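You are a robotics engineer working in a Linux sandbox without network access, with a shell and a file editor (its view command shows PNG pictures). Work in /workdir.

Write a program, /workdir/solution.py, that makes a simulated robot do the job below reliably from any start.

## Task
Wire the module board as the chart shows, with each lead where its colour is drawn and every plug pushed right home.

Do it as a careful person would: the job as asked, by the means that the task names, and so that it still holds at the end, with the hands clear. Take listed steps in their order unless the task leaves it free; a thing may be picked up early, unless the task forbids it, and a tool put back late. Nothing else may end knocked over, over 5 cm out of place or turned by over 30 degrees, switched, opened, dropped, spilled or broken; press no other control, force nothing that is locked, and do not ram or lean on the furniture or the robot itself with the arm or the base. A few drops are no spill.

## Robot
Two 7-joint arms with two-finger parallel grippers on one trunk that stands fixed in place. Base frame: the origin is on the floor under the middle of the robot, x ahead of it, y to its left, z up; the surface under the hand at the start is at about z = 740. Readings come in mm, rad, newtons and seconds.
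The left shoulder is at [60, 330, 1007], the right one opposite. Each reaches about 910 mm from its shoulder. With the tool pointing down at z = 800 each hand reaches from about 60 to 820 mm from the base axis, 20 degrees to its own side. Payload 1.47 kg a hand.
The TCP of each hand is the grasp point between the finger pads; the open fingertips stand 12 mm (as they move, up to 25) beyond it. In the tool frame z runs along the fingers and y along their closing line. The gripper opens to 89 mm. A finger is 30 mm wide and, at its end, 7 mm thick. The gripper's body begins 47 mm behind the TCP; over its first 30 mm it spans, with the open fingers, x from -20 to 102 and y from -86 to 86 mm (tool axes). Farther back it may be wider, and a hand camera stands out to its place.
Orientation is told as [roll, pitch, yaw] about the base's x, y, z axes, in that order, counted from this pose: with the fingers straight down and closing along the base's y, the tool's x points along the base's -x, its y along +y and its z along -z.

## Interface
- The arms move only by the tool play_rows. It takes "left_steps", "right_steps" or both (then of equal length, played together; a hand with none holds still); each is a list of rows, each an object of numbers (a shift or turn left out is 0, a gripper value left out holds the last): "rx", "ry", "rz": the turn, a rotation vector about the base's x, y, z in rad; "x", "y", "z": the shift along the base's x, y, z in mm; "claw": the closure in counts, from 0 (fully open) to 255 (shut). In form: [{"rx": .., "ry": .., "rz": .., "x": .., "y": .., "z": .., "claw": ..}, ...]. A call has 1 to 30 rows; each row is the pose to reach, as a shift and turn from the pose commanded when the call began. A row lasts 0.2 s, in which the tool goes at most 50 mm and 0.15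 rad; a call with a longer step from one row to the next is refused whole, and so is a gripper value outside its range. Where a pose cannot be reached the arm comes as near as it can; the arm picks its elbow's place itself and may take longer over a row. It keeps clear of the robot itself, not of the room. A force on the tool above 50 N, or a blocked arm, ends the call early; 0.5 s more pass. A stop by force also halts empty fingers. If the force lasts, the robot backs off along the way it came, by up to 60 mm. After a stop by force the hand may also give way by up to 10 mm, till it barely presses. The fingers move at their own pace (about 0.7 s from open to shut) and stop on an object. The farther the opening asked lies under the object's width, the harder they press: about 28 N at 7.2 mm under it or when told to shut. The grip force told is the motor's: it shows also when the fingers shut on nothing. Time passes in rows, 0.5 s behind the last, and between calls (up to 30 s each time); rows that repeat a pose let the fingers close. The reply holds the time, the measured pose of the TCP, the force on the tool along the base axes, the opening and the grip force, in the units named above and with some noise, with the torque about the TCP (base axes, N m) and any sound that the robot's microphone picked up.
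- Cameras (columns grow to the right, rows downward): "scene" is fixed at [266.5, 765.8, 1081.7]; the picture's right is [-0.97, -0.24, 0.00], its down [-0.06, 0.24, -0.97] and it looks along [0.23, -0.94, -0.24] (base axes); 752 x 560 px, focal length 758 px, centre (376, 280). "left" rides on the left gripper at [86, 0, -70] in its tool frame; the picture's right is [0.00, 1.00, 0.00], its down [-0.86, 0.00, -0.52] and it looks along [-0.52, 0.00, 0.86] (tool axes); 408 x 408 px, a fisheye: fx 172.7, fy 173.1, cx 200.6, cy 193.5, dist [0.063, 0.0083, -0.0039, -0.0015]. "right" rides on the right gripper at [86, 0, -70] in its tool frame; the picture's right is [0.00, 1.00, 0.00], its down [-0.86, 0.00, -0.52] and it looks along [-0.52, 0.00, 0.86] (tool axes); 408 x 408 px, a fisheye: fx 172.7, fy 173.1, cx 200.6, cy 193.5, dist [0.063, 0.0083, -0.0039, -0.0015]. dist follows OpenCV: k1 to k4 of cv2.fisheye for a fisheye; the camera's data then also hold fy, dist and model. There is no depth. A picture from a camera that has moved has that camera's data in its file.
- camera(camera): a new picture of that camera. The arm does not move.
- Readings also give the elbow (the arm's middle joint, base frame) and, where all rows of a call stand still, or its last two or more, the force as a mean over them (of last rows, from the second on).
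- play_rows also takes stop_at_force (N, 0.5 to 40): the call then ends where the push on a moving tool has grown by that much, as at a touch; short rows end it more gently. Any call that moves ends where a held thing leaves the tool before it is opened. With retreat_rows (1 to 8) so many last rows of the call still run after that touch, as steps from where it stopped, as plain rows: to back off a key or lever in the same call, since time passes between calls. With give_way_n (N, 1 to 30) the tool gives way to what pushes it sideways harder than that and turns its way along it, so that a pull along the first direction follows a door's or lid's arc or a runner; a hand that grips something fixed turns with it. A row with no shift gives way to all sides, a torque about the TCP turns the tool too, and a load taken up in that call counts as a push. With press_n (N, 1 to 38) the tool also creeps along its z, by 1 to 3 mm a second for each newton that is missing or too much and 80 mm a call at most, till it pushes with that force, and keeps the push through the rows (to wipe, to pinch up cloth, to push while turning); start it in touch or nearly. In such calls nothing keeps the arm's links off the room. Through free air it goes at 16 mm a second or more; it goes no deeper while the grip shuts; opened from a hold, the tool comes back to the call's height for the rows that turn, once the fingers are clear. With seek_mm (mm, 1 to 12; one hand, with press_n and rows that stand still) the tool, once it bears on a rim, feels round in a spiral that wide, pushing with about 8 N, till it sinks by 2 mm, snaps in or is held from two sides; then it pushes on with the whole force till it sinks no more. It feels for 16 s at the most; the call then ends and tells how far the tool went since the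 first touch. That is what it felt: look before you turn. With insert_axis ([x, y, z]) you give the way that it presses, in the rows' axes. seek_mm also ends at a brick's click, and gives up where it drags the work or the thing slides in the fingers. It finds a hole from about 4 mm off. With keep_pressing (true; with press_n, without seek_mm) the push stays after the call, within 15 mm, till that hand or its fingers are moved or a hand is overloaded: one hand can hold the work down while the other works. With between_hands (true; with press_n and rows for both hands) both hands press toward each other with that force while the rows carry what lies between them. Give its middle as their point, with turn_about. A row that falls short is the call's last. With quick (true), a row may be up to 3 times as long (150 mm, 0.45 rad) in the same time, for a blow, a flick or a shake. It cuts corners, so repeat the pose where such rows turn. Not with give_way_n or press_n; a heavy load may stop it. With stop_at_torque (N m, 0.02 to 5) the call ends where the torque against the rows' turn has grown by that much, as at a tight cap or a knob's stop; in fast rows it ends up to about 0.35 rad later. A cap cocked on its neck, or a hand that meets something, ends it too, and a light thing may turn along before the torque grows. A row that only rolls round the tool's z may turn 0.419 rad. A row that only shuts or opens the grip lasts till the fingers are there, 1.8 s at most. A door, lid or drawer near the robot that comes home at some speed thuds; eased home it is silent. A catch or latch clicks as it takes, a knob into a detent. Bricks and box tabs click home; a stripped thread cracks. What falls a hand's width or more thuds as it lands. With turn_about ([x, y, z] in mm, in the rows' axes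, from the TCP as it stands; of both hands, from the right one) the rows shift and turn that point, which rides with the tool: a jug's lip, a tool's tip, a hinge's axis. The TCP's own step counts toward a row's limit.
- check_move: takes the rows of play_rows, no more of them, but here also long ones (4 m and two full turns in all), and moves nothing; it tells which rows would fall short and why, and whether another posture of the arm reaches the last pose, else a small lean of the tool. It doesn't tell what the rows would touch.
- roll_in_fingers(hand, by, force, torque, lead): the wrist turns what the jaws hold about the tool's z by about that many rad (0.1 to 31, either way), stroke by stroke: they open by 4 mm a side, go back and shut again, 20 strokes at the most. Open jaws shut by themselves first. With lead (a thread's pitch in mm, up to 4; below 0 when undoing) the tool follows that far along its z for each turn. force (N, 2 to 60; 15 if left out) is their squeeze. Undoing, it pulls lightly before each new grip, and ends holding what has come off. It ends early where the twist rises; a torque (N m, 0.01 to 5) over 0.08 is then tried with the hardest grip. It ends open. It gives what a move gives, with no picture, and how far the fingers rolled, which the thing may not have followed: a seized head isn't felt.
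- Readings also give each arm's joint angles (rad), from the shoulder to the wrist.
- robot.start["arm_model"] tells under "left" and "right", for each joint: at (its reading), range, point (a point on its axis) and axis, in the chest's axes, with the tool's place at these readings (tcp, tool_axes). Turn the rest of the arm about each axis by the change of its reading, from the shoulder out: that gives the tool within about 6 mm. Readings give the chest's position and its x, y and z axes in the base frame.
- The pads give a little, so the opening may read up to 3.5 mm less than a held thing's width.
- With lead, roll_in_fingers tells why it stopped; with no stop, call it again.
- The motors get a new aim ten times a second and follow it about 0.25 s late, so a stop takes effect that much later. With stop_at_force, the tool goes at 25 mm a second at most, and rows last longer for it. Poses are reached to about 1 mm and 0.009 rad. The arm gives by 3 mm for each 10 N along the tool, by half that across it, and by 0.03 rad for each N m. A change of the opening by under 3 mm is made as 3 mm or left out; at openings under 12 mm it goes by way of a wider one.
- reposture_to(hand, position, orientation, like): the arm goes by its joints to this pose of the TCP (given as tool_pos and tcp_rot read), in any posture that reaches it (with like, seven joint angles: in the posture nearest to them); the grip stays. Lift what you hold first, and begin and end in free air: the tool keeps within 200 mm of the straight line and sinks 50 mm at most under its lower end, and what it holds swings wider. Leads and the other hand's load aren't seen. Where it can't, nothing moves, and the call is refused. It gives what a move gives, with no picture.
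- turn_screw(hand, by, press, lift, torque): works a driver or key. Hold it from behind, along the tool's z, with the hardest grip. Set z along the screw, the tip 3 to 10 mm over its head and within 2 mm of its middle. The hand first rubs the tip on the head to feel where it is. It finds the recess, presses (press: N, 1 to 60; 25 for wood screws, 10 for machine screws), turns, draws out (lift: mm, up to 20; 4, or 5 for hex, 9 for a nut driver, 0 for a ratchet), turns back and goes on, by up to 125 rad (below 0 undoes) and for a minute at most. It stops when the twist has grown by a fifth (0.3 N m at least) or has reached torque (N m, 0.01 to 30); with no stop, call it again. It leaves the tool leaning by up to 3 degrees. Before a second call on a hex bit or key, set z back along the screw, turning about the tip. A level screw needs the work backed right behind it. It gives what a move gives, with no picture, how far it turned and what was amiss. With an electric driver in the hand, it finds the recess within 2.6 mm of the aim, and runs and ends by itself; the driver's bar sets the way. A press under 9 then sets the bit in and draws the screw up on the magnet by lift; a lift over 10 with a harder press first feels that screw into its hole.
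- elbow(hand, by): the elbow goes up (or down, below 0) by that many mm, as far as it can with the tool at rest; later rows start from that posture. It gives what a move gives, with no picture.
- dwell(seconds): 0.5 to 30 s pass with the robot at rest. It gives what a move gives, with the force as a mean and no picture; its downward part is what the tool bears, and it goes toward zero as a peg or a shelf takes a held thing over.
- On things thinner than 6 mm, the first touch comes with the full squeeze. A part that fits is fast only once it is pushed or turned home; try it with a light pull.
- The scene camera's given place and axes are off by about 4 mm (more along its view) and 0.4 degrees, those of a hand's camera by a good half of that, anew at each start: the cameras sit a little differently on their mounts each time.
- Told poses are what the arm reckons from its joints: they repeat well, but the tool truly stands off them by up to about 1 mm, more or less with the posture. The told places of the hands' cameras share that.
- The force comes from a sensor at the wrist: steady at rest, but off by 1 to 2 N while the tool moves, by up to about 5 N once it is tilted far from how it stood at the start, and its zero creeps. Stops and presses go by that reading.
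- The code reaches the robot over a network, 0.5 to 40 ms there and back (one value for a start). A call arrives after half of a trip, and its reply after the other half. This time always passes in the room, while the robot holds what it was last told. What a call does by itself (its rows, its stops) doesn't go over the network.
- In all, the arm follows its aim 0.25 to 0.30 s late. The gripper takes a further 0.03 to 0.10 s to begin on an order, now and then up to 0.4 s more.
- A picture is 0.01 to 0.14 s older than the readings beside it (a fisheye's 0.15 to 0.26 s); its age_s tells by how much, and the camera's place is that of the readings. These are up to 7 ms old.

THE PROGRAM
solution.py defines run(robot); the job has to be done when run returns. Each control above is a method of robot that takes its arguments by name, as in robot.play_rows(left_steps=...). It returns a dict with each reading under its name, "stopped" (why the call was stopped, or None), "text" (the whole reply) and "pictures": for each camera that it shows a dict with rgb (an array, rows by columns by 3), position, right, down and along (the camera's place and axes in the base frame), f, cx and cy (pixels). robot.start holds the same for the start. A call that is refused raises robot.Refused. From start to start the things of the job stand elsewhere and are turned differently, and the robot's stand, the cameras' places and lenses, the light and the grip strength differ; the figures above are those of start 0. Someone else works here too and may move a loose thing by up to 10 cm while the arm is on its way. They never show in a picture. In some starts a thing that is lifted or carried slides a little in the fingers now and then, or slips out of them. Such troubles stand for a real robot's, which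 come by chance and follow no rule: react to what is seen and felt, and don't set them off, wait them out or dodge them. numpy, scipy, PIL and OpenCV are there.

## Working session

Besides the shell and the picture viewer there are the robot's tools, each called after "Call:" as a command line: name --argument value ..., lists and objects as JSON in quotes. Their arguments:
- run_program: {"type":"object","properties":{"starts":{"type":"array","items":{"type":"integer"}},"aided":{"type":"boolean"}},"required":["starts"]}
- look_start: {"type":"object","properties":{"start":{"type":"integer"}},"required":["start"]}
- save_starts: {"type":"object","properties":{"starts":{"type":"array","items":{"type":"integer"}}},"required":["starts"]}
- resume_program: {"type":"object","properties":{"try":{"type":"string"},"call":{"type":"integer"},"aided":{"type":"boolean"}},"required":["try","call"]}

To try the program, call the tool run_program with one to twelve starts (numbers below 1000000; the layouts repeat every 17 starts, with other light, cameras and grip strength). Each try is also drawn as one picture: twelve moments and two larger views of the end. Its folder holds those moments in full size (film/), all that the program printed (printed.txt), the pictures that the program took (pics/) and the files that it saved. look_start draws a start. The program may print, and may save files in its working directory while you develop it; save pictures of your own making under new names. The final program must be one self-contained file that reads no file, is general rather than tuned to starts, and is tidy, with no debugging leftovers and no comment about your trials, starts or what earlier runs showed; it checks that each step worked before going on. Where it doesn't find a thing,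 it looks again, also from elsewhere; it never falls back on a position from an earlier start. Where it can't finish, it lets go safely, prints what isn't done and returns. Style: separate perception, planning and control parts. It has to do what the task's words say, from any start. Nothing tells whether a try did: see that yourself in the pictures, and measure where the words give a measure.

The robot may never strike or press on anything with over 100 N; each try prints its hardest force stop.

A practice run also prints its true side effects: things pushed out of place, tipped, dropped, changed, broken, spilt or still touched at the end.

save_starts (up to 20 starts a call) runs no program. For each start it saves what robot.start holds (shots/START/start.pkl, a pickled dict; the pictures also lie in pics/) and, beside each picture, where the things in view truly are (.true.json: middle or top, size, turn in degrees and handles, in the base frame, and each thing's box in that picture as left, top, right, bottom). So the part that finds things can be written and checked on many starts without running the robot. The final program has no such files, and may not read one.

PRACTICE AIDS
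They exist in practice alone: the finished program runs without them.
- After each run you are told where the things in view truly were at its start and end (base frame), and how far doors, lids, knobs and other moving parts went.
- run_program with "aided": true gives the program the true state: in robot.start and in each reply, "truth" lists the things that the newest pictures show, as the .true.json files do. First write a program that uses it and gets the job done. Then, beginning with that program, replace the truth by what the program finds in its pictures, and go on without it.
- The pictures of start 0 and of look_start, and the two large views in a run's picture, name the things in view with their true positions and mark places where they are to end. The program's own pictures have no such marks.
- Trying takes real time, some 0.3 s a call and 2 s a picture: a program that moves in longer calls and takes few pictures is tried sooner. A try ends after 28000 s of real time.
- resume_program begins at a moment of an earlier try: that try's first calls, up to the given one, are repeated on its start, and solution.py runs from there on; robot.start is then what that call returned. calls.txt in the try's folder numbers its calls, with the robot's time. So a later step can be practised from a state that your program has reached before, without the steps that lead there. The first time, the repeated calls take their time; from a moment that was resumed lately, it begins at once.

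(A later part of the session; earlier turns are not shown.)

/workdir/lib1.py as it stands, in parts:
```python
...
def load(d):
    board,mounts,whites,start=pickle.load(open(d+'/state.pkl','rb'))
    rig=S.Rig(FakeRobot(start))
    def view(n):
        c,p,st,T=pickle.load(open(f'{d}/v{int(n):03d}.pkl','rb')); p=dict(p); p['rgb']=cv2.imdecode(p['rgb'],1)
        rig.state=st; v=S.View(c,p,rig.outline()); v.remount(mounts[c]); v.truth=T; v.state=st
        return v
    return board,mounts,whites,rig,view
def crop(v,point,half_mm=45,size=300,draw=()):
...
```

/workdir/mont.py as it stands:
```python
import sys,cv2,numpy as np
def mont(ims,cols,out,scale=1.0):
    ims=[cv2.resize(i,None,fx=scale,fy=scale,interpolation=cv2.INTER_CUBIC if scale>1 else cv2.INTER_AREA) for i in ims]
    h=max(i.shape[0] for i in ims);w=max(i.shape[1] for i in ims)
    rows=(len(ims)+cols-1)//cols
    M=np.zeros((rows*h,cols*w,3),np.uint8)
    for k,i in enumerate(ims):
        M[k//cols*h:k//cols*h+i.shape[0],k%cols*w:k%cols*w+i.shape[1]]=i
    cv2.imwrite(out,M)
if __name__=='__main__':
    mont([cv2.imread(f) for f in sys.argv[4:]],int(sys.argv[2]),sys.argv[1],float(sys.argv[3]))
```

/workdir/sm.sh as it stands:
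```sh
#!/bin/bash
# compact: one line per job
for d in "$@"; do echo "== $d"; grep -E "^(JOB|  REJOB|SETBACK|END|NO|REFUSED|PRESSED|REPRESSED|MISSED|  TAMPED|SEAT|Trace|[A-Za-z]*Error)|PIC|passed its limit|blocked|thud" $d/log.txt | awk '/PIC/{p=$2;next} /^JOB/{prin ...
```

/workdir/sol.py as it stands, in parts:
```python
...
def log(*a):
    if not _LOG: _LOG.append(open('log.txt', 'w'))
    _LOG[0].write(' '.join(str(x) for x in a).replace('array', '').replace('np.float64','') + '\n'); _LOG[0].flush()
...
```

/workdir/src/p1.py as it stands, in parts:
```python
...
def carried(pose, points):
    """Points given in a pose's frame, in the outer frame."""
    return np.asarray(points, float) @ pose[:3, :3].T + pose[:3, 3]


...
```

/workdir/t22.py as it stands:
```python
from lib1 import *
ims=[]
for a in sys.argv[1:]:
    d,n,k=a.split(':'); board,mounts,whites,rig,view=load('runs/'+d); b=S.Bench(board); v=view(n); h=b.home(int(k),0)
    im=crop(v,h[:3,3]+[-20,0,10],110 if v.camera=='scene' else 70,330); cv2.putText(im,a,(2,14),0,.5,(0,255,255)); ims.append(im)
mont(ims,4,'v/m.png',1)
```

```bash
cd /workdir; cat src/p3.py
```

```text
# ======================================================================================
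# Planning
# ======================================================================================

OPEN, NARROW, ASTRIDE = 30.0, 22.0, 9.5
HELD_GAP, END_WIDTH = 2 * BODY_HALF, 6.0
NOSE_LENGTH = TIP - FRONT
LIFT, HOVER = 45.0, 110.0
# Over the sockets: where a lead held by one plug dangles free, and where it just touches the bench.
DANGLING, TOUCHING = 270.0, 220.0
TIGHTEST_ELBOW = 2.92

# Ways of gripping with what they cost: the hand's lean over the cord in degrees, and how much
# deeper than the bench would allow the fingers reach at which opening.
LEANS = {30: 0.0, 22: 0.5, 36: 0.9, 14: 1.5}
STEEPER_LEANS = {**LEANS, 44: 1.5}
MOVING_LEANS = {10: 0.0, 30: 0.3, -10: 0.3, -30: 0.6, -50: 1.0}
REACHES = ((5, OPEN, 0.0), (2.5, OPEN, 0.4), (0, OPEN, 0.8), (5, NARROW, 1.2), (0, NARROW, 2.0))

# What the arms keep off, in the board's frame: the board, the chart and the bench's flanks.
KEEP_OFF = (MODULES, BASE_PLATE, RAISED_PARTS,
            np.array([[-330.0, -2000, -800], [2000, 2000, BENCH]]),
            np.array([[115.0, -450, BENCH], [2000, 450, 260]]),
            np.array([[-330.0, 440, BENCH], [2000, 2000, 40]]),
            np.array([[-2000.0, -2000, -800], [2000, -585, 2000]]))


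class Arm:
    """One arm's kinematics."""

    def __init__(self, start, side):
        model = start["arm_model"][side]
        chest = make_pose(start["chest position"], np.array(start["chest axes"]).T)
        self.side, self.sign = side, SIDES[side]
        self.rest = np.array(model["at"])
        self.low, self.high = np.array(model["range"]).T
        self.high[3] = min(self.high[3], TIGHTEST_ELBOW)
        self.refused = []
        self.pivots = carried(chest, model["point"])
        self.axes = unit(np.array(model["axis"]) @ chest[:3, :3].T)
        tool_axes = Rotation.from_matrix(np.array(model["tool_axes"]).T).as_matrix()
        self.tool = chest @ make_pose(model["tcp"], tool_axes)

    def forward(self, joints):
        """The tool's pose and the joints' pivots and axes in a posture."""
        turn, shift = np.eye(3), np.zeros(3)
        pivots, axes = np.empty((2, 7, 3))
        for i, angle in enumerate(joints - self.rest):
            pivots[i], axes[i] = turn @ self.pivots[i] + shift, turn @ self.axes[i]
            turn = turn @ rotation(angle * self.axes[i])
            shift = pivots[i] - turn @ self.pivots[i]
        return make_pose(shift, turn) @ self.tool, pivots, axes

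    def cramp(self, joints, margin):
        """By how much each joint is nearer to its limits than the margin."""
        return joints - np.clip(joints, self.low + margin, self.high - margin)

    def solve(self, tool, seed):
        """A posture near the seed that reaches a pose with the elbow up and in, or None."""
        joints = np.array(seed, float)
        for _ in range(30):
            reached, pivots, axes = self.forward(joints)
            miss = np.r_[tool[:3, 3] - reached[:3, 3],
                         200 * cv2.Rodrigues(tool[:3, :3] @ reached[:3, :3].T)[0].ravel()]
            cramp = self.cramp(joints, 0.35)
            outboard = max(0, self.sign * (pivots[3, 1] - pivots[0, 1]) - 20)
            elbow = self.sign * np.cross(axes, pivots[3] - pivots)[:, 1] * (np.arange(7) < 3)
            rows = np.vstack([np.cross(axes, reached[:3, 3] - pivots).T, 200 * axes.T,
                              0.05 * elbow * (outboard > 0), 2.5 * np.eye(7)[2],
                              np.diag(12.0 * (cramp != 0)), 1.5 * np.eye(7)])
            wanted = np.r_[miss, -0.05 * outboard, -2.5 * joints[2], -12 * cramp, 1.5 * (seed - joints)]
            step = np.linalg.solve(rows.T @ rows + 4 * np.eye(7), rows.T @ wanted)
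            size = np.abs(step).max()
            if size < 0.02:
                reachable = (np.linalg.norm(miss) < 6 and not self.cramp(joints, 0.1).any()
                             and all(np.abs(joints - other).max() > 0.2 for other in self.refused))
                return joints + step if reachable else None
            joints = joints + step * min(1, 0.4 / size)
        return None

    def postures(self, tool):
        """The elbow-up postures that reach a pose, one for each way round of the wrist."""
        wrist = carried(tool, [0, 0, -250]) - self.pivots[0]
        base = -self.sign * np.arctan2(wrist[1], wrist[0])
        found = []
        for twist in (0.0, -2.0, 2.0):
            seed = np.array([base, 0.3, 0, 2.0, twist, 0.5, 0])
            reached, _, axes = self.forward(seed)
            roll = rotation_vector(tool[:3, :3] @ reached[:3, :3].T) @ axes[6]
            for roll in [roll] + [roll - 2 * np.pi * np.sign(roll)] * int(abs(roll) > 2.3):
                joints = self.solve(tool, np.r_[seed[:6], np.clip(roll, -2.7, 2.7)])
                if joints is not None and all(np.abs(joints - other).max() > 1 for other in found):
                    found.append(joints)
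        return found

    def balls(self, joints):
        """Middles and radii of balls that enclose the arm from its elbow to the hand."""
        tool, pivots, _ = self.forward(joints)
        forearm = np.linspace(pivots[3], pivots[4], 6)
        wrist = carried(tool, [[0, 0, -250], [0, 0, -205], [0, 0, -160]])
        return np.vstack([forearm, wrist]), np.array([65, 65, 60, 55, 55, 55, 55, 48, 45.0])


@lru_cache(maxsize=None)
def hand_points(gap):
    return np.vstack(hand_parts(gap))


def plug_clearance(points, plugs, cord=0.0):
    """How far the nearest of these points is from the nearest of these plugs with so much cord."""
    body = np.array([[REAR, -BODY_HALF, -BODY_HALF], [FRONT, BODY_HALF, BODY_HALF]])
    shaft = np.array([[TAIL - cord, -NOSE_RADIUS, -NOSE_RADIUS], [TIP, NOSE_RADIUS, NOSE_RADIUS]])
    nearest = 100.0
    for plug in plugs:
        local = within(plug.pose, points)
        local = local[np.abs(local).max(axis=1) < 70]
        if len(local):
            nearest = min(nearest, box_distance(local, body).min(), box_distance(local, shaft).min())
    return nearest


@dataclass
class Bench:
    """What is known of the work: the board, the wiring asked for and where the plugs are."""
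    board: np.ndarray
    wiring: tuple = ()
    seated: dict = field(default_factory=dict)
    loose: list = field(default_factory=list)
    failed_grasps: list = field(default_factory=list)

    def socket(self, number):
        return carried(self.board, SOCKETS[number])

    def sockets_of(self, colour):
        return [number for number, wanted in enumerate(self.wiring) if wanted == colour]

    def open_sockets(self, colour):
        return [number for number in self.sockets_of(colour) if number not in self.seated]

    def other_end(self, plug):
        """Where the other plug of this plug's lead is, or None."""
        return next((other for other in [*self.seated.values(), *self.loose]
                     if other.colour == plug.colour and other is not plug), None)

    def anchored(self, plug):
        """Whether the other plug of this plug's lead is in a socket."""
        return self.other_end(plug) in self.seated.values()

    def home(self, number, facing):
        """The pose of a plug that is home in a socket, turned this far from facing the robot."""
        heading = heading_of(self.board) + facing + np.pi
        return aimed(self.socket(number) + FRONT * UP, heading, np.pi / 2)

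    def clearance(self, points, besides=None):
        """How far points are from all that is fixed, but for one plug."""
        local = within(self.board, points)
        standing = [plug for plug in self.seated.values() if plug is not besides]
        return min(plug_clearance(points, standing),
                   *(box_distance(local, box).min() for box in KEEP_OFF))

    def loose_clearance(self, points, besides=None):
        return plug_clearance(points, [plug for plug in self.loose if plug is not besides], cord=12)


def arm_clearance(bench, arm, joints, obstacles):
    """How far an arm's links are from the bench and from other balls."""
    middles, radii = arm.balls(joints)
    apart = distance(middles[:, None], obstacles[0]) - radii[:, None] - obstacles[1]
    local = within(bench.board, middles)
    return min(apart.min() - 60, *((box_distance(local, box) - radii).min() for box in KEEP_OFF))


def viewpoint(board, x, y, height, heading, lean, camera_turn):
    """A tool pose over the bench; with a camera turn of 180 degrees the camera is on top."""
    axes = rotation([0, 0, heading * DEG]) @ rotation([0, -lean * DEG, 0]) @ FINGERS_DOWN
    return board @ make_pose([x, y, BENCH + height], axes @ rotation([0, 0, camera_turn * DEG]))


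def overhang(bench, tool):
    """How far the hand has to come toward the robot to be out from among the seated leads' cords."""
    hand = within(bench.board, carried(tool, hand_points(OPEN)))
    return (hand[hand[:, 2] < 140, 0] + 35).max(initial=0) if bench.seated else 0.0


def plan_transit(bench, arm, start, goal, obstacles):
    """Postures that lead the empty hand from one posture to another over everything."""
    cords = np.array([[-70.0, -250, BENCH], [60, 250, 110 if bench.seated else 0]])

    def room(joints):
        hand = carried(arm.forward(joints)[0], hand_points(OPEN)[::3])
        return np.array([bench.clearance(hand), box_distance(within(bench.board, hand), cords).min(),
                         arm_clearance(bench, arm, joints, obstacles)])

    def clear(a, b):
        length = np.abs(b - a).max()
        slack = [8, 30, 8] if length < 0.5 else 5
        needed = np.minimum([40, 15, 15], np.minimum(room(a), room(b)) - slack)
        between = np.linspace(a, b, int(length / 0.12) + 3)[1:-1]
        return all((room(joints) > needed).all() for joints in between)

    def raised(joints, height):
        tries = (arm.solve(shifted(arm.forward(joints)[0], [slope * height, 0, height]), joints)
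                 for slope in (-0.3, 0.4))
        return next((posture for posture in tries if posture is not None), None)

    for up, down in ((0, 0), (60, 0), (0, 60), (60, 60), (130, 60), (60, 130), (130, 130), (200, 200)):
        path = [start] + [raised(joints, height) for joints, height in ((start, up), (goal, down))
                          if height] + [goal]
        if all(joints is not None for joints in path) and all(map(clear, path, path[1:])):
            return path[1:]
    return None


def grip_pose(lean, depth=0.0, advance=0.0, flipped=False):
    """The tool's pose in a plug's frame: leaning back over the cord, clear of the plug's front."""
    axes = rotation([0, -lean * DEG, 0]) @ FINGERS_DOWN
    ends = np.array([[x, 0, FINGER_END] for x in (-FINGER_HALF_WIDTH, FINGER_HALF_WIDTH)]) @ axes.T
    position = [FRONT - 3 - 0.3 * depth + advance - ends[:, 0].max(), 0,
                2 - BODY_HALF - depth - ends[:, 2].min()]
    return make_pose(position, axes @ rotation([0, 0, np.pi * flipped]))


@dataclass(eq=False)
class Grasp:
    """A way to take a plug; frame is the plug's pose as the closing jaws will leave it."""
    plug: Plug
    frame: np.ndarray
    grip: np.ndarray
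    opening: float
    cost: float = 0.0
    width: float = HELD_GAP

    @property
    def way_out(self):
        return UP if self.width == END_WIDTH else unit(self.frame[:3, 2] + 0.5 * UP)

    def tool(self, standoff=0.0):
        return shifted(self.frame @ self.grip, standoff * self.way_out)


@dataclass(eq=False)
class Job:
    """One plug's way into a socket, or to a better place on the bench if socket is None."""
    grasp: Grasp
    side: str
    socket: int
    goal: np.ndarray
    turn: float
    cost: float
    route: list = None

    @property
    def plug(self):
        return self.grasp.plug


def grasp_cost(bench, grasp, wedging=1.0):
    """How tight or unpromising a grasp is, or None if the hand would hit something."""
    tool = grasp.tool()
    hand = carried(tool, hand_points(grasp.opening))
    if bench.clearance(hand, grasp.plug) < 1.5:
        return None
    swept = np.vstack([hand + standoff * grasp.way_out for standoff in (3, 20, 40)])
    fixed, loose = bench.clearance(swept, grasp.plug), bench.loose_clearance(swept, grasp.plug)
    if fixed < 2.5 or loose < -wedging:
        return None
    repeats = sum(distance(tool[:3, 3], failed[:3, 3]) < 20 and np.trace(tool[:3, :3].T @ failed[:3, :3]) > 2.9
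                  for failed in bench.failed_grasps)
    return max(0, 4.5 - fixed) + max(0, 4 - loose) + 2.5 * repeats


def find_grasps(bench, plug, leans, rolled=False, awkward=False):
    """The clear grasps of a plug; awkward ones are nearer the nose or have the camera forward."""
    level = aimed(plug.middle, heading_of(plug.pose), pitch_of(plug.pose))
    frames = [level @ aimed([0, 0, 0], 0, 0, roll * DEG) for roll in np.arange(0, 360 if rolled else 1, 22.5)]
    frames = [frame for frame in frames if abs(frame[2, 1]) < 0.4 and frame[2, 2] > -0.2]
    variants = ((0, False), (7, False), (0, True), (7, True)) if awkward else ((0, False),)
    grasps = []
    for frame, lean, (advance, flipped) in itertools.product(frames, leans, variants):
        options = []
        for depth, opening, cost in REACHES:
            grasp = Grasp(plug, frame, grip_pose(lean, depth, advance, flipped), opening)
            tightness = grasp_cost(bench, grasp)
            if tightness is not None:
                grasp.cost = (cost + tightness + leans[lean] + 3 * abs(frame[2, 1])
                              + 0.4 * advance + 1.5 * flipped)
                options.append(grasp)
                if tightness == 0:
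                    break
        grasps += sorted(options, key=lambda option: option.cost)[:1]
    return sorted(grasps, key=lambda grasp: grasp.cost)[:60]


def clean(grasps):
    """Those grasps that promise an exact enough hold for plugging in."""
    return [grasp for grasp in grasps if grasp.cost < 4]


def end_grasps(bench, plug):
    """The upright grasps of a plug's nose or boot, for which a finger may wedge a neighbour aside."""
    frame = aimed(plug.middle, heading_of(plug.pose), pitch_of(plug.pose))
    aside = FINGER_HALF_WIDTH + 1.5 + BODY_HALF * abs(frame[2, 0])
    grasps = []
    for shoulder, flipped, offset in itertools.product((FRONT, REAR - 4), (False, True), (-3.5, 0, 3.5)):
        level = aimed(carried(frame, [shoulder, 0, 0]), heading_of(frame))
        down = min(9, within(bench.board, level[:3, 3])[2] - BENCH - 2)
        tool = level @ make_pose([np.sign(shoulder) * aside, offset, FINGER_END - down],
                                 FINGERS_DOWN @ rotation([0, 0, np.pi * flipped]))
        grasp = Grasp(plug, frame, np.linalg.inv(frame) @ tool, 17, width=END_WIDTH)
        tightness = grasp_cost(bench, grasp, wedging=3.0)
        if tightness is not None:
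            grasps.append(replace(grasp, cost=2.5 + tightness + 0.4 * abs(offset) + 0.5 * flipped))
    return grasps


def jobs_toward(bench, grasp, socket, goal, cost):
    """The jobs that take a grasped plug to a goal, with either hand and either way round."""
    def tail_heading(frame):
        return np.arctan2(frame[0, 1], -frame[1, 1])

    tail, other = wrap(tail_heading(grasp.frame)), bench.other_end(grasp.plug)
    if other is not None:
        toward = other.middle - grasp.plug.middle
        bearing = np.arctan2(toward[1], toward[0])
        tail = bearing + wrap(tail - bearing)
    easy = tail_heading(goal) - tail
    for turn, twisting in ((easy, 0), (easy - 2 * np.pi * np.sign(easy), 4 * bench.anchored(grasp.plug))):
        if abs(turn) < 235 * DEG:
            for side, sign in SIDES.items():
                reaching = max(0, -sign * (goal[1, 3] + grasp.frame[1, 3]) / 2) / 150
                yield Job(grasp, side, socket, goal, turn,
                          grasp.cost + cost + twisting + abs(turn) / 2 + reaching)


def landing_place(bench, colour, socket, goal):
    """The cost and the y, in the board's frame, of letting down a lead's free end clear of the others."""
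    own, mate = (SOCKETS[n, 1] for n in sorted(bench.sockets_of(colour), key=lambda n: n != socket))
    others = np.array([within(bench.board, plug.middle)[1] for plug in bench.loose if plug.colour != colour])
    offsets = np.arange(-100, 101, 20)
    resting = own + 0.75 * offsets - 65 * goal[:3, 2] @ bench.board[:3, 1]
    costs = (2.5 * np.exp(-((resting[:, None] - others) / 45) ** 2).sum(axis=1)
             + np.abs(offsets - 70 * np.sign(mate - own)) / 150 + np.exp(-((resting - own) / 45) ** 2)
             + np.maximum(0, np.abs(resting) - 240) / 30)
    return costs.min(), own + offsets[costs.argmin()]


def insertion_jobs(bench, plug, grasps, sockets):
    """The ways to take a plug to one of these sockets."""
    for socket, facing in itertools.product(sockets, (0, 15, -15, 30, -30)):
        goal = bench.home(socket, facing * DEG)
        cost = abs(facing * DEG) + abs(goal[1, 3] - plug.middle[1]) / 200 + 2 * (bench.other_end(plug) is None)
        if not bench.anchored(plug):
            cost += landing_place(bench, plug.colour, socket, goal)[0]
        for grasp in grasps:
            hand = carried(goal @ grasp.grip, hand_points(OPEN))
            room = min(bench.clearance(hand + 9 * UP, plug) - 1, bench.loose_clearance(hand, plug) + 3)
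            if room >= 2.5:
                yield from jobs_toward(bench, grasp, socket, goal, cost + max(0, 8 - room) / 2)


def open_places(bench, plug):
    """Poses on the open bench in which a plug could be taken for plugging in, each with its cost."""
    here, anchored = within(bench.board, plug.middle), bench.anchored(plug)
    for x, y in itertools.product((-125, -165) if anchored else (-200,),
                                  np.clip(here[1], -180, 180) + np.array([0, -60, 60])):
        place = carried(bench.board, [x, y, BENCH + BODY_HALF])
        span = distance(place, bench.other_end(plug).middle) / CORD_LENGTH if anchored else 0
        for heading in (180, 135, -135, 0) if span < 0.75 else ():
            pose = aimed(place, heading_of(bench.board) + heading * DEG)
            tightness = grasp_cost(bench, Grasp(plug, shifted(pose, 8 * bench.board[:3, 0]), grip_pose(22), OPEN))
            if tightness is not None and tightness < 3.5:
                crowding = max(0, 45 - bench.loose_clearance(place[None], plug)) / 8
                yield pose, crowding + abs(y - here[1]) / 100 + 5 * max(0, span - 0.6)


def clearing_jobs(bench, plug, grasps):
    """The ways to lay a plug down on the open bench."""
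    for pose, cost in open_places(bench, plug):
        goal = shifted(pose, 5 * UP)
        for grasp in sorted(grasps, key=lambda grasp: grasp.cost)[:12]:
            if bench.clearance(carried(goal @ grasp.grip, hand_points(OPEN)), plug) > 1:
                yield from jobs_toward(bench, grasp, None, goal, cost)


def socket_grasps(plug):
    """The grasps of a plug that stands in a socket, with room to press it further."""
    return [Grasp(plug, plug.pose, grip_pose(lean, 5, -5), NARROW + 4, cost) for lean, cost in LEANS.items()]


def gauge_pose(plug):
    """The tool's pose with the fingertips astride a standing plug's boot, on its rear shoulder."""
    axes = grip_pose(30)[:3, :3]
    return plug.pose @ make_pose([REAR, 0, -1] - axes @ [-FINGER_HALF_WIDTH, 0, FINGER_END], axes)


def sweep_poses(bench, start, goal, places, sense=0.0):
    """Poses at these places in the board's frame that turn evenly from start to goal, in this sense."""
    turn = rotation_vector(goal[:3, :3] @ start[:3, :3].T)
    if abs(sense) > np.pi / 2 and turn[2] * sense < 0:
        turn -= 2 * np.pi * unit(turn)
    return [make_pose(carried(bench.board, place), rotation(turn * k / len(places)) @ start[:3, :3])
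            for k, place in enumerate(places, 1)]


def dangling_poses(bench, job, first, last):
    """A lead's first plug is carried so high that the other one dangles, and lands clear of the board."""
    x = max(-245, 385 - bench.board[0, 3])
    y = landing_place(bench, job.plug.colour, job.socket, job.goal)[1]
    over = [np.clip(first[0], x, -150), first[1], DANGLING]
    slanted = job.goal @ aimed([0, 0, 0], 0, -60 * DEG)
    rising = [*np.linspace(first, over, 4)[1:], *np.linspace(over, [x, y, DANGLING], 3)[1:]]
    landing = np.linspace([x, y, TOUCHING], last, 4)
    return (sweep_poses(bench, job.grasp.frame, slanted, rising, job.turn)
            + sweep_poses(bench, slanted, slanted, landing[:1])
            + sweep_poses(bench, slanted, job.goal, landing[1:]))


def carry_poses(bench, job):
    """The plug's poses from just lifted to just over its goal; it is turned away from the board."""
    start, goal = job.grasp.frame, job.goal
    lifted = shifted(start, LIFT * (UP if job.plug in bench.seated.values() else job.grasp.way_out))
    drawn = shifted(lifted, -min(overhang(bench, lifted @ job.grasp.grip), 110) * bench.board[:3, 0])
    first, last = within(bench.board, [drawn[:3, 3], goal[:3, 3]])
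    before, over = np.array([-55, last[1], 62]), shifted(goal, (NOSE_LENGTH + 16) * UP)
    if job.socket is not None and not bench.anchored(job.plug):
        return [lifted, drawn, *dangling_poses(bench, job, first, before), over]
    turned = np.array([-120 if job.socket is not None else last[0], (first[1] + last[1]) / 2, max(first[2], 45)])
    shares = np.linspace(0, 1.5, max(4, int(abs(job.turn) / 0.7) + 2))[1:, None].clip(0, 1)
    poses = [lifted, drawn, *sweep_poses(bench, start, goal, first + shares * (turned - first), job.turn)]
    if job.socket is None:
        return [*poses, shifted(goal, 25 * UP)]
    return [*poses, *sweep_poses(bench, goal, goal, [before]), over]


def follow(bench, arm, tools, joints, obstacles):
    """The postures that lead through these poses, each with its strain, or None."""
    steps = []
    for tool in tools:
        before, joints = joints, arm.solve(tool, joints)
        if joints is None or np.abs(joints - before).max() > 1.3:
            return None
        room = arm_clearance(bench, arm, joints, obstacles)
        if room < 5:
            return None
        steps.append((joints, 8 * np.sum(arm.cramp(joints, 0.6) ** 2) + max(0, 40 - room) / 15
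                      + 1.2 * joints[2] ** 2 + np.abs(joints - before).max() ** 2))
    return steps


def rehearse(bench, arm, job, obstacles):
    """The job with its route (tool poses and postures from grasp to goal) and full cost, or None."""
    tools = [pose @ job.grasp.grip for pose in [job.grasp.frame, *carry_poses(bench, job), job.goal]]
    if min(bench.clearance(carried(tool, hand_points(HELD_GAP)), job.plug) for tool in tools[1:-1]) < 6:
        return None
    rehearsed = []
    for joints in arm.postures(tools[-1]):
        steps = follow(bench, arm, tools[::-1], joints, obstacles)
        hovering = steps and follow(bench, arm, [job.grasp.tool(HOVER)], steps[-2][0], obstacles)
        if hovering:
            postures, strain = zip(*steps[::-1])
            cost = job.cost + np.mean(strain) + (strain[0] + strain[-1] + hovering[0][1]) / 2
            rehearsed.append(replace(job, route=list(zip(tools, postures)), cost=cost))
    return min(rehearsed, key=lambda job: job.cost, default=None)


def cheapest(bench, arms, jobs):
    """The cheapest of these jobs that passes its rehearsal, or None."""
    best = None
    for count, job in enumerate(sorted(jobs, key=lambda job: job.cost)[:400]):
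        if best is not None and (job.cost > best.cost - 0.8 or count > 100):
            break
        job = rehearse(bench, arms[job.side], job, park_balls(arms[OTHER_SIDE[job.side]]))
        if job is not None and (best is None or job.cost < best.cost):
            best = job
    return best


def nearer_first(point):
    return sorted(SIDES, key=lambda side: -SIDES[side] * point[1])


def park_pose(side):
    return viewpoint(np.eye(4), 400, SIDES[side] * 340, 1100 - BENCH, 0, 20, 180)


@lru_cache(maxsize=None)
def park_balls(arm):
    return arm.balls(arm.postures(park_pose(arm.side))[0])
```

```bash
cd /workdir; W=420 ./sm.sh runs/032_start23 runs/032_start27 runs/032_start3? | grep -v "|OK T[-0-9.]* [0-9.]*$"
```

```text
== runs/032_start23

#14 t=75 blue [-90 -24 -29] h14 p-0 l L30 -> 6 f-0 turn166 c3.5 |OK T2.8 9.9 T2.8 10.2 |NO: CURE T0.2 9.9
#26 t=311 green [-101 -213 -29] h-24 p-0 r L30 -> 8 f-15 turn-171 c4.0 |OK T1.6 9.9 T1.4 9.9 |NO: CURE T0.2 9.9
#33 t=440 green [-129 -212 -23] h-159 p13 r L22 -> 5 f-15 turn-36 c2.4 |NO: EDGES 18.9 True |PRESSED False True [-0.2 1.4 0.7] T3.5 9.9 T3.4 10.2 |NO: CURE |NO: CURE |NO: CURE T3.2 9.9 T3.3 9.9
#69 t=1201 red [-110 246 -27] h166 p13 l L30 -> 0 f-30 turn-16 c2.0 |OK T0.1 9.9 T3.1 10.2 T3.3 9.3 |NO: CURE T4.2 6.1 T3.5 9.9 T3.5 9.9 |NO: CURE T2.1 10.2 T3.1 9.0 |NO: CURE |NO: CURE |REPRESSED 5 False True T2.7 9.9 T2.8 9.9 |NO: CURE T2.5 10.2 T3.2 9.0 |NO: CURE |NO: CURE |FORCESTOP t=1856.3 rows3 |NO: CURE |NO: not found |REPRESSED 5 False True T6.2 10.9 T6.2 9.3 |NO: CURE T0.9 10.2 T1.8 9.0 |REPRESSED 5 True Tr

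== runs/032_start27

#44 t=503 yellow [-127 -78 -29] h-27 p-0 r L30 -> 4 f0 turn-153 c4.2 |OK T2.5 9.9 T2.7 9.9 |NO: CURE T3.3 9.9 T3.4 9.9 |NO: CURE |NO: CURE |NO: CURE
#67 t=1027 black [-96 -165 -25] h161 p20 r L30 -> 9 f0 turn19 c0.8 |OK T0.2 9.9 T2.8 9.9 T3.1 9.9 |NO: CURE T2.1 9.9 T2.6 10.4 |NO: CURE T3.6 9.9 T3.6 9.9 |NO: CURE T2.5 9.9 T2.5 10.4 |NO: CURE T2.8 9.9 T2.7 9.9 |NO: CURE T2.2 9.9 T2.9 9.9 |NO: CURE |REPRESSED 4 False True T2.8 9.9 T3.2 9.9 |NO: CURE T3.2 9.9 T3.2 10.4 |NO: CURE |NO: CURE T3.5 9.9 T3.5 9.9 |NO: CURE T1.1 9.9 T1.3 9.9 |NO: CURE T2.7 9.9 T2.6 10.4 |NO:

== runs/032_start30

#39 t=419 green [-95 -188 -24] h-150 p19 r L30 -> 5 f0 turn-29 c1.5 |NO: EDGES 19.6 True |NO: EDGES 19.2 True |OK T5.1 6.5 T0.1 10.4
#56 t=667 yellow
#60 t=708 yellow [-196 -69 -29] h12 p-0 l L30 -> 4 f0 turn168 c3.3 |PRESSED False True [0.2 -0.8 0.1] T-1.5 14.1 T3.6 10.4 T3.5 8.7 |NO: CURE T-3.0 9.1 |SB did not stay in its socket S4:0/0.83 T3.6 10.8 T3.8 9.1 |NO: CURE T-2.7 13.7 T3.8 9.1 T3.6 10.4 |NO: CURE T2.6 10.1 T2.8 10.1 |NO: CURE |NO: CURE |REPRESSED 4 False True
#77 t=1366 yellow [-63 20 -20] h-146 p31 l L30 -> 1 f15 turn-18 c1.5 |NO: EDGES 19.2 True |OK T-0.1 10.1 T3.0 10.1 T3.1 10.4 |NO: CURE T0.1 10.4 |REPRESSED 4 True True |END real=1706

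== runs/032_start31

#21 t=152 blue [-103 50 -25] h-147 p13 r L30 -> 6 f15 turn-17 c1.5 |MISSED [-1.9 -1.5 4.1] 60.8 |SB is not between the fingers
#27 t=194 blue [-95 50 -26] h-138 p13 r L14 -> 6 f-30 turn-71 c4.1 |MISSED [-0.3 -0.5 4.6] 60.1 |SB is not between the fingers
#33 t=238 blue
#71 t=651 yellow [-0 24 12] h165 p90 r L30 d5 a-8 r0 o26 -> 4 f-15 turn0 c1.5 |PRESSED False True [-1.5 0.1 0.5] T0.2 9.9
#84 t=938 black [-95 -36 -24] h-170 p18 r L30 -> 9 f15 turn5 c1.9 |NO: EDGES 19.5 True |PRESSED False True [-3.7 -0.2 -3.7] T0.5 9.9
#94 t=1128 green [-119 -60 -24] h153 p14 r L22 -> 5 f-15 turn12 c1.7 |NO WAY right [536 -163 818] 1 |SETBACK no way to the plug
#97 t=1148 green [-120 -61 -24] h153 p17 l L22 -> 5 f0 turn27 c2.1 |OK T-0.1 12.7 T-0.3 9.9 |NO: SNAG [-13 -0 9] T-0.1 10.5 |REPRESSED 0 True True T-0.3 8.7 |REPRESSED 1 True True T-0.1 9.9 |REPRESSED 2 True True T0.5 9.9 |REPRESSED 3 True True T0.7 9.9 |REPRESSED 4 True True T1.2 9.9 T1.0 9.6 |NO: SNAG [-15 -0 11] |REPRESSED 5 False True T0.4 10.5 |REPRESSED 6 True True T0.5 9.3 |REPRESSED 7 True True T0.4 9.9 |REPR

== runs/032_start32
 |NO WAY right [532 -230 890] 0
#19 t=148 blue [-101 11 -23] h-174 p22 r L30 -> 6 f-15 turn-21 c1.5 |NO: EDGES 19.2 True |NO: EDGES 19.2 True |OK T-0.1 10.4 |NO WAY right [357 -145 875] 0
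#24 t=228 red [-113 230 -29] h-16 p-0 r L22 -> 2 f0 turn-164 c5.0 |PRESSED False True [1.2 -0.9 2.4] |NO: CURE T0.6 15.6 T6.6 10.0 T6.5 10.0 |NO: CURE T0.1 10.0
#38 t=699 yellow [-90 -56 -29] h4 p-0 r L30 -> 4 f-15 turn-199 c5.1 |PRESSED False True [-1.8 1.1 -0.2] |NO: CURE T2.2 10.4 T2.7 9.2 |NO: CURE T-0.0 10.4
#67 t=1249 black [-103 -228 -27] h-174 p16 r L36 -> 9 f30 turn25 c2.5 |OK T0.1 10.4 S2:1/0.58 |NO WAY right [482 -296 810] 0 |END real=1475

== runs/032_start33

#29 t=302 green [-95 -181 -24] h-156 p21 r L30 -> 5 f15 turn-9 c1.5 |OK T5.2 6.0 T-0.0 10.3
#56 t=697 yellow
#62 t=745 yellow
#68 t=790 yellow [-213 -63 -29] h31 p-0 l L-30 -> None f180 [-200 -3 -24] turn-31 c2.8 |SB is held back |NO WAY left [481 -140 891] 0
#79 t=845 yellow [-198 -101 -29] h0 p-0 l L-30 -> None f180 [-200 -161 -24] turn-0 c2.9 |NO WAY left [481 -176 891] 0 |NO WAY left [481 -176 891] 0 |NO WAY left [481 -176 891] 0
#90 t=912 yellow [-219 -114 -29] h40 p-0 l L30 -> 4 f-0 turn140 c3.4 |OK T0.8 10.8 T-0.2 9.9
#97 t=1007 yellow
#101 t=1040 yellow [-143 35 -24] h158 p22 l L30 -> 1 f-15 turn7 c1.6 |NO: EDGES 19.6 True |NO: not found |NO: not found |SB did not find its socket S1:0/0.0
#108 t=1153 yellow [-152 39 -24] h179 p23 l L30 -> 1 f-15 turn-14 c1.6 |OK T-0.0 9.9 |NO: SNAG [-14 4 12] T-0.1 10.3 |REPRESSED 0 True True T0.4 10.3 |REPRESSED 1 True True T0.7 10.8 |REPRESSED 2 True True T8.1 8.5 T8.6 6.9 T7.4 9.7 |NO: CURE |NO: not found T0.1 10.3 |REPRESSED 3 True True T3.4 9.9 T8.3 8.5 |NO: CURE T1.4 10.3 T5.0 9.7 |NO: CURE T3.4 10.3 T3.1 10.8 |NO: CURE T-0.0 10.3 |REPRESSED 4 True True T-0.0 8.
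```

```bash
cd /workdir; for s in 23 27 30 32 33; do echo == $s; grep -A6 "NO: CURE" runs/032_start$s/log.txt | grep -E "PIC" | awk '{printf "%s%s ", $2, substr($3,1,1)}'; echo; grep -E "^JOB" runs/032_start$s/log.txt | awk '{for(i=1;i<=NF;i++) if($i=="->") printf "%s:%s(%s,%s) ", $3,$(i+1),$(i+2),$2}'; echo; done; cat lib1.py | head -60
```

```text
== 23
18s 19l 30s 31r 37s 38r 39s 40r 41s 42r 73s 74l 75s 76l 77s 78l 79s 80l 81s 82l 83s 84l 85s 86l 87s 88l 89s 90l 
blue:6(f-0,t=75) blue:3(f-0,t=220) green:8(f-15,t=311) green:5(f-0,t=440) yellow:4(f-15,t=817) yellow:1(f30,t=885) black:9(f-0,t=963) black:7(f-0,t=1037) red:2(f15,t=1126) red:0(f-30,t=1201) 
== 27
48s 49r 50s 51r 52s 53r 54s 55r 71s 72r 73s 74r 75s 76r 77s 78r 79s 80r 81s 82r 83s 84r 85s 86r 87s 88r 89s 90r 91s 92r 93s 94r 95s 96r 
blue:3(f0,t=67) blue:6(f0,t=137) red:2(f0,t=213) red:0(f0,t=286) green:8(f0,t=353) green:5(f0,t=425) yellow:4(f0,t=503) yellow:1(f0,t=891) black:7(f-15,t=960) black:9(f0,t=1027) 
== 30
64s 65l 68s 69l 70s 71l 72s 73l 74s 75l 81s 82l 
red:2(f15,t=74) red:0(f0,t=147) blue:3(f0,t=217) blue:6(f0,t=285) green:8(f0,t=349) green:5(f0,t=419) black:7(f-15,t=508) black:9(f0,t=580) yellow:None(f-180,t=667) yellow:4(f0,t=708) yellow:1(f15,t=1366) 
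== 32
28s 29r 30s 31r 42s 43r 44s 45r 
blue:3(f0,t=76) blue:6(f-15,t=148) red:2(f0,t=228) red:0(f-15,t=618) yellow:4(f-15,t=699) yellow:1(f15,t=976) green:8(f15,t=1039) green:5(f-15,t=1109) black:7(f-15,t=1181) black:9(f30,t=1249) 
== 33
112s 113l 114s 115l 116s 117l 118s 119l 
blue:3(f-0,t=74) blue:6(f-0,t=151) green:8(f-0,t=221) green:5(f15,t=302) black:7(f-15,t=382) black:9(f15,t=458) red:0(f-15,t=542) red:2(f-15,t=616) yellow:None(f180,t=697) yellow:None(f180,t=745) yellow:None(f180,t=790) yellow:None(f180,t=845) yellow:4(f-0,t=912) yellow:None(f-0,t=1007) yellow:1(f-15,t=1040) yellow:1(f-15,t=1153) 
import sys,pickle,glob,cv2,numpy as np
sys.path.insert(0,'/workdir')
import sol as S
from mont import mont
class FakeRobot:
    def __init__(s,start): s.start=start
def load(d):
    board,mounts,whites,start=pickle.load(open(d+'/state.pkl','rb'))
    rig=S.Rig(FakeRobot(start))
    def view(n):
        c,p,st,T=pickle.load(open(f'{d}/v{int(n):03d}.pkl','rb')); p=dict(p); p['rgb']=cv2.imdecode(p['rgb'],1)
        rig.state=st; v=S.View(c,p,rig.outline()); v.remount(mounts[c]); v.truth=T; v.state=st
        return v
    return board,mounts,whites,rig,view
def crop(v,point,half_mm=45,size=300,draw=()):
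    c=v.project(np.array(point)); h=half_mm/v.pixel_size(np.array(point)); k=size/2/h
    M=np.array([[k,0,size/2-k*c[0]],[0,k,size/2-k*c[1]]])
    im=cv2.warpAffine(v.rgb.astype(np.uint8),M,(size,size),flags=cv2.INTER_CUBIC)[...,::-1].copy()
    for pts,col in draw:
        px=v.project(pts)*k+M[:,2]
        cv2.polylines(im,[(cv2.convexHull(px.astype(np.float32))*8).round().astype(np.int32)],True,col,1,cv2.LINE_AA,3)
    return im
```

```bash
cd /workdir; python3 t22.py 032_start23:37:5 032_start23:38:5 032_start23:73:5 032_start23:74:5 032_start27:48:4 032_start27:49:4 032_start27:71:4 032_start27:72:4 032_start30:64:4 032_start30:65:4 032_start30:81:4 032_start30:82:4
```

```text
(no output)
```

View /workdir/v/m.png

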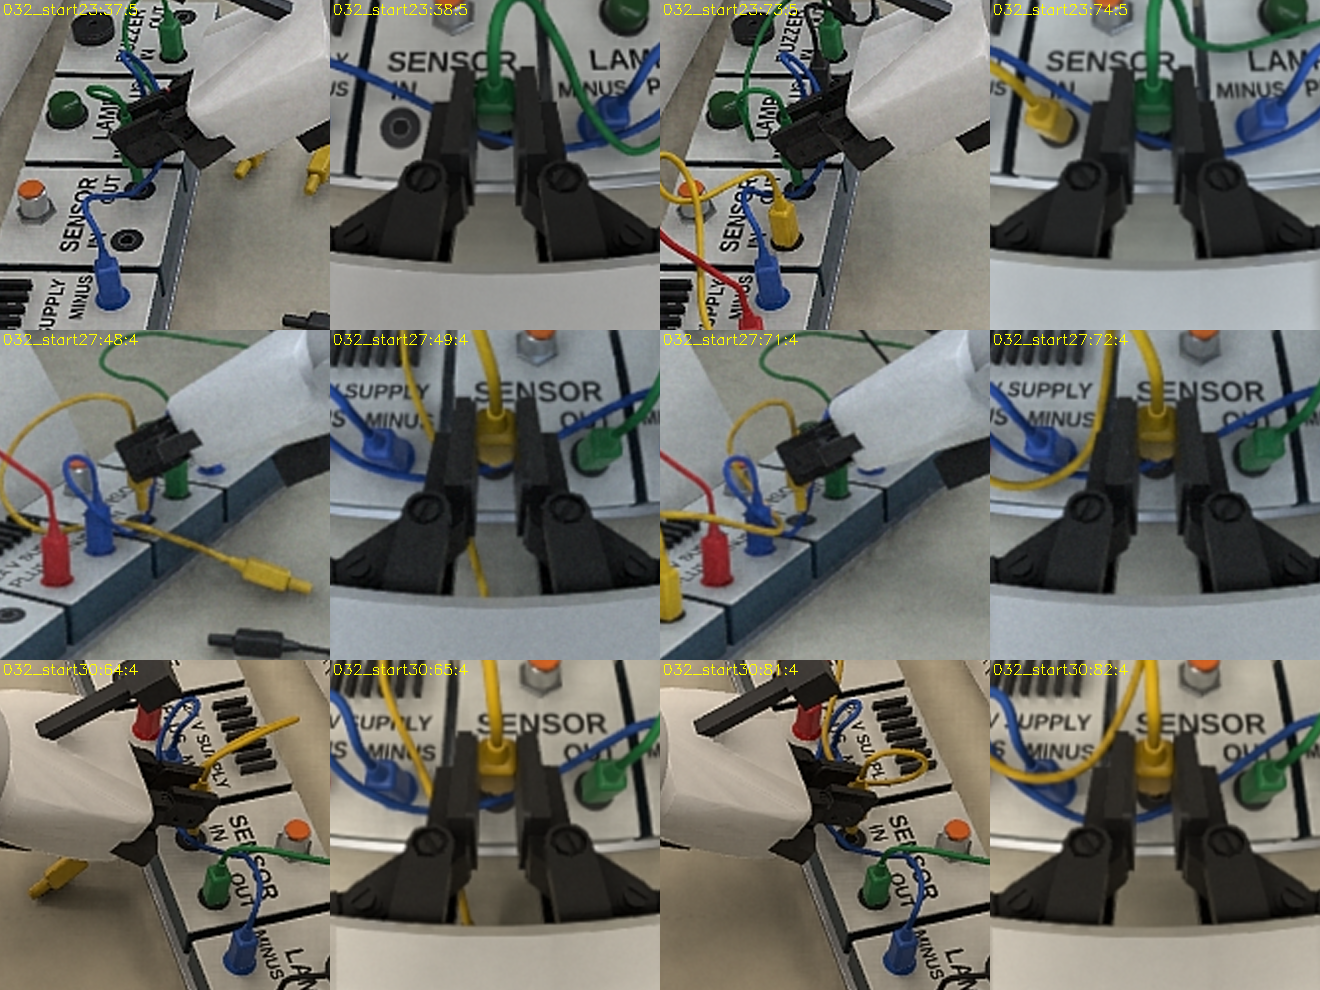

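```bash
cd /workdir; grep -n "CORD_LENGTH\|^TIP\|FRONT\b.*=\|NOSE_RADIUS.*=\|RING" src/p1.py | head; ls runs/032_start19 | grep -v "^[vh][0-9]"; ls runs/032_start19/film; cat > t26.py <<'E'
from lib1 import *
import re
ims=[]
for d in sys.argv[1:]:
    board,mounts,whites,rig,view=load(d)
    L=re.findall(r'PIC (\d+) scene',open(d+'/log.txt').read())
    v=view(L[-1]); im=crop(v,S.carried(board,[-10,20,30]),230,440); cv2.putText(im,d[5:],(2,14),0,.5,(0,255,255)); ims.append(im)
mont(ims,4,'v/m.png',1)
E
python3 t26.py runs/032_start*
```

```text
31:TIP, FRONT, REAR, TAIL = 28.0, 12.0, -18.0, -28.0
32:BODY_HALF, NOSE_RADIUS, CORD_RADIUS = 7.0, 4.0, 2.0
33:CORD_LENGTH = 300.0
37:RING_RADIUS = 11.0
calls.txt
film
film.png
log.txt
pics
printed.txt
solution.py
state.pkl
00_0s.png
01_41s.png
02_71s.png
03_127s.png
04_205s.png
05_277s.png
06_418s.png
07_522s.png
08_630s.png
09_718s.png
10_797s.png
11_820s.png
```

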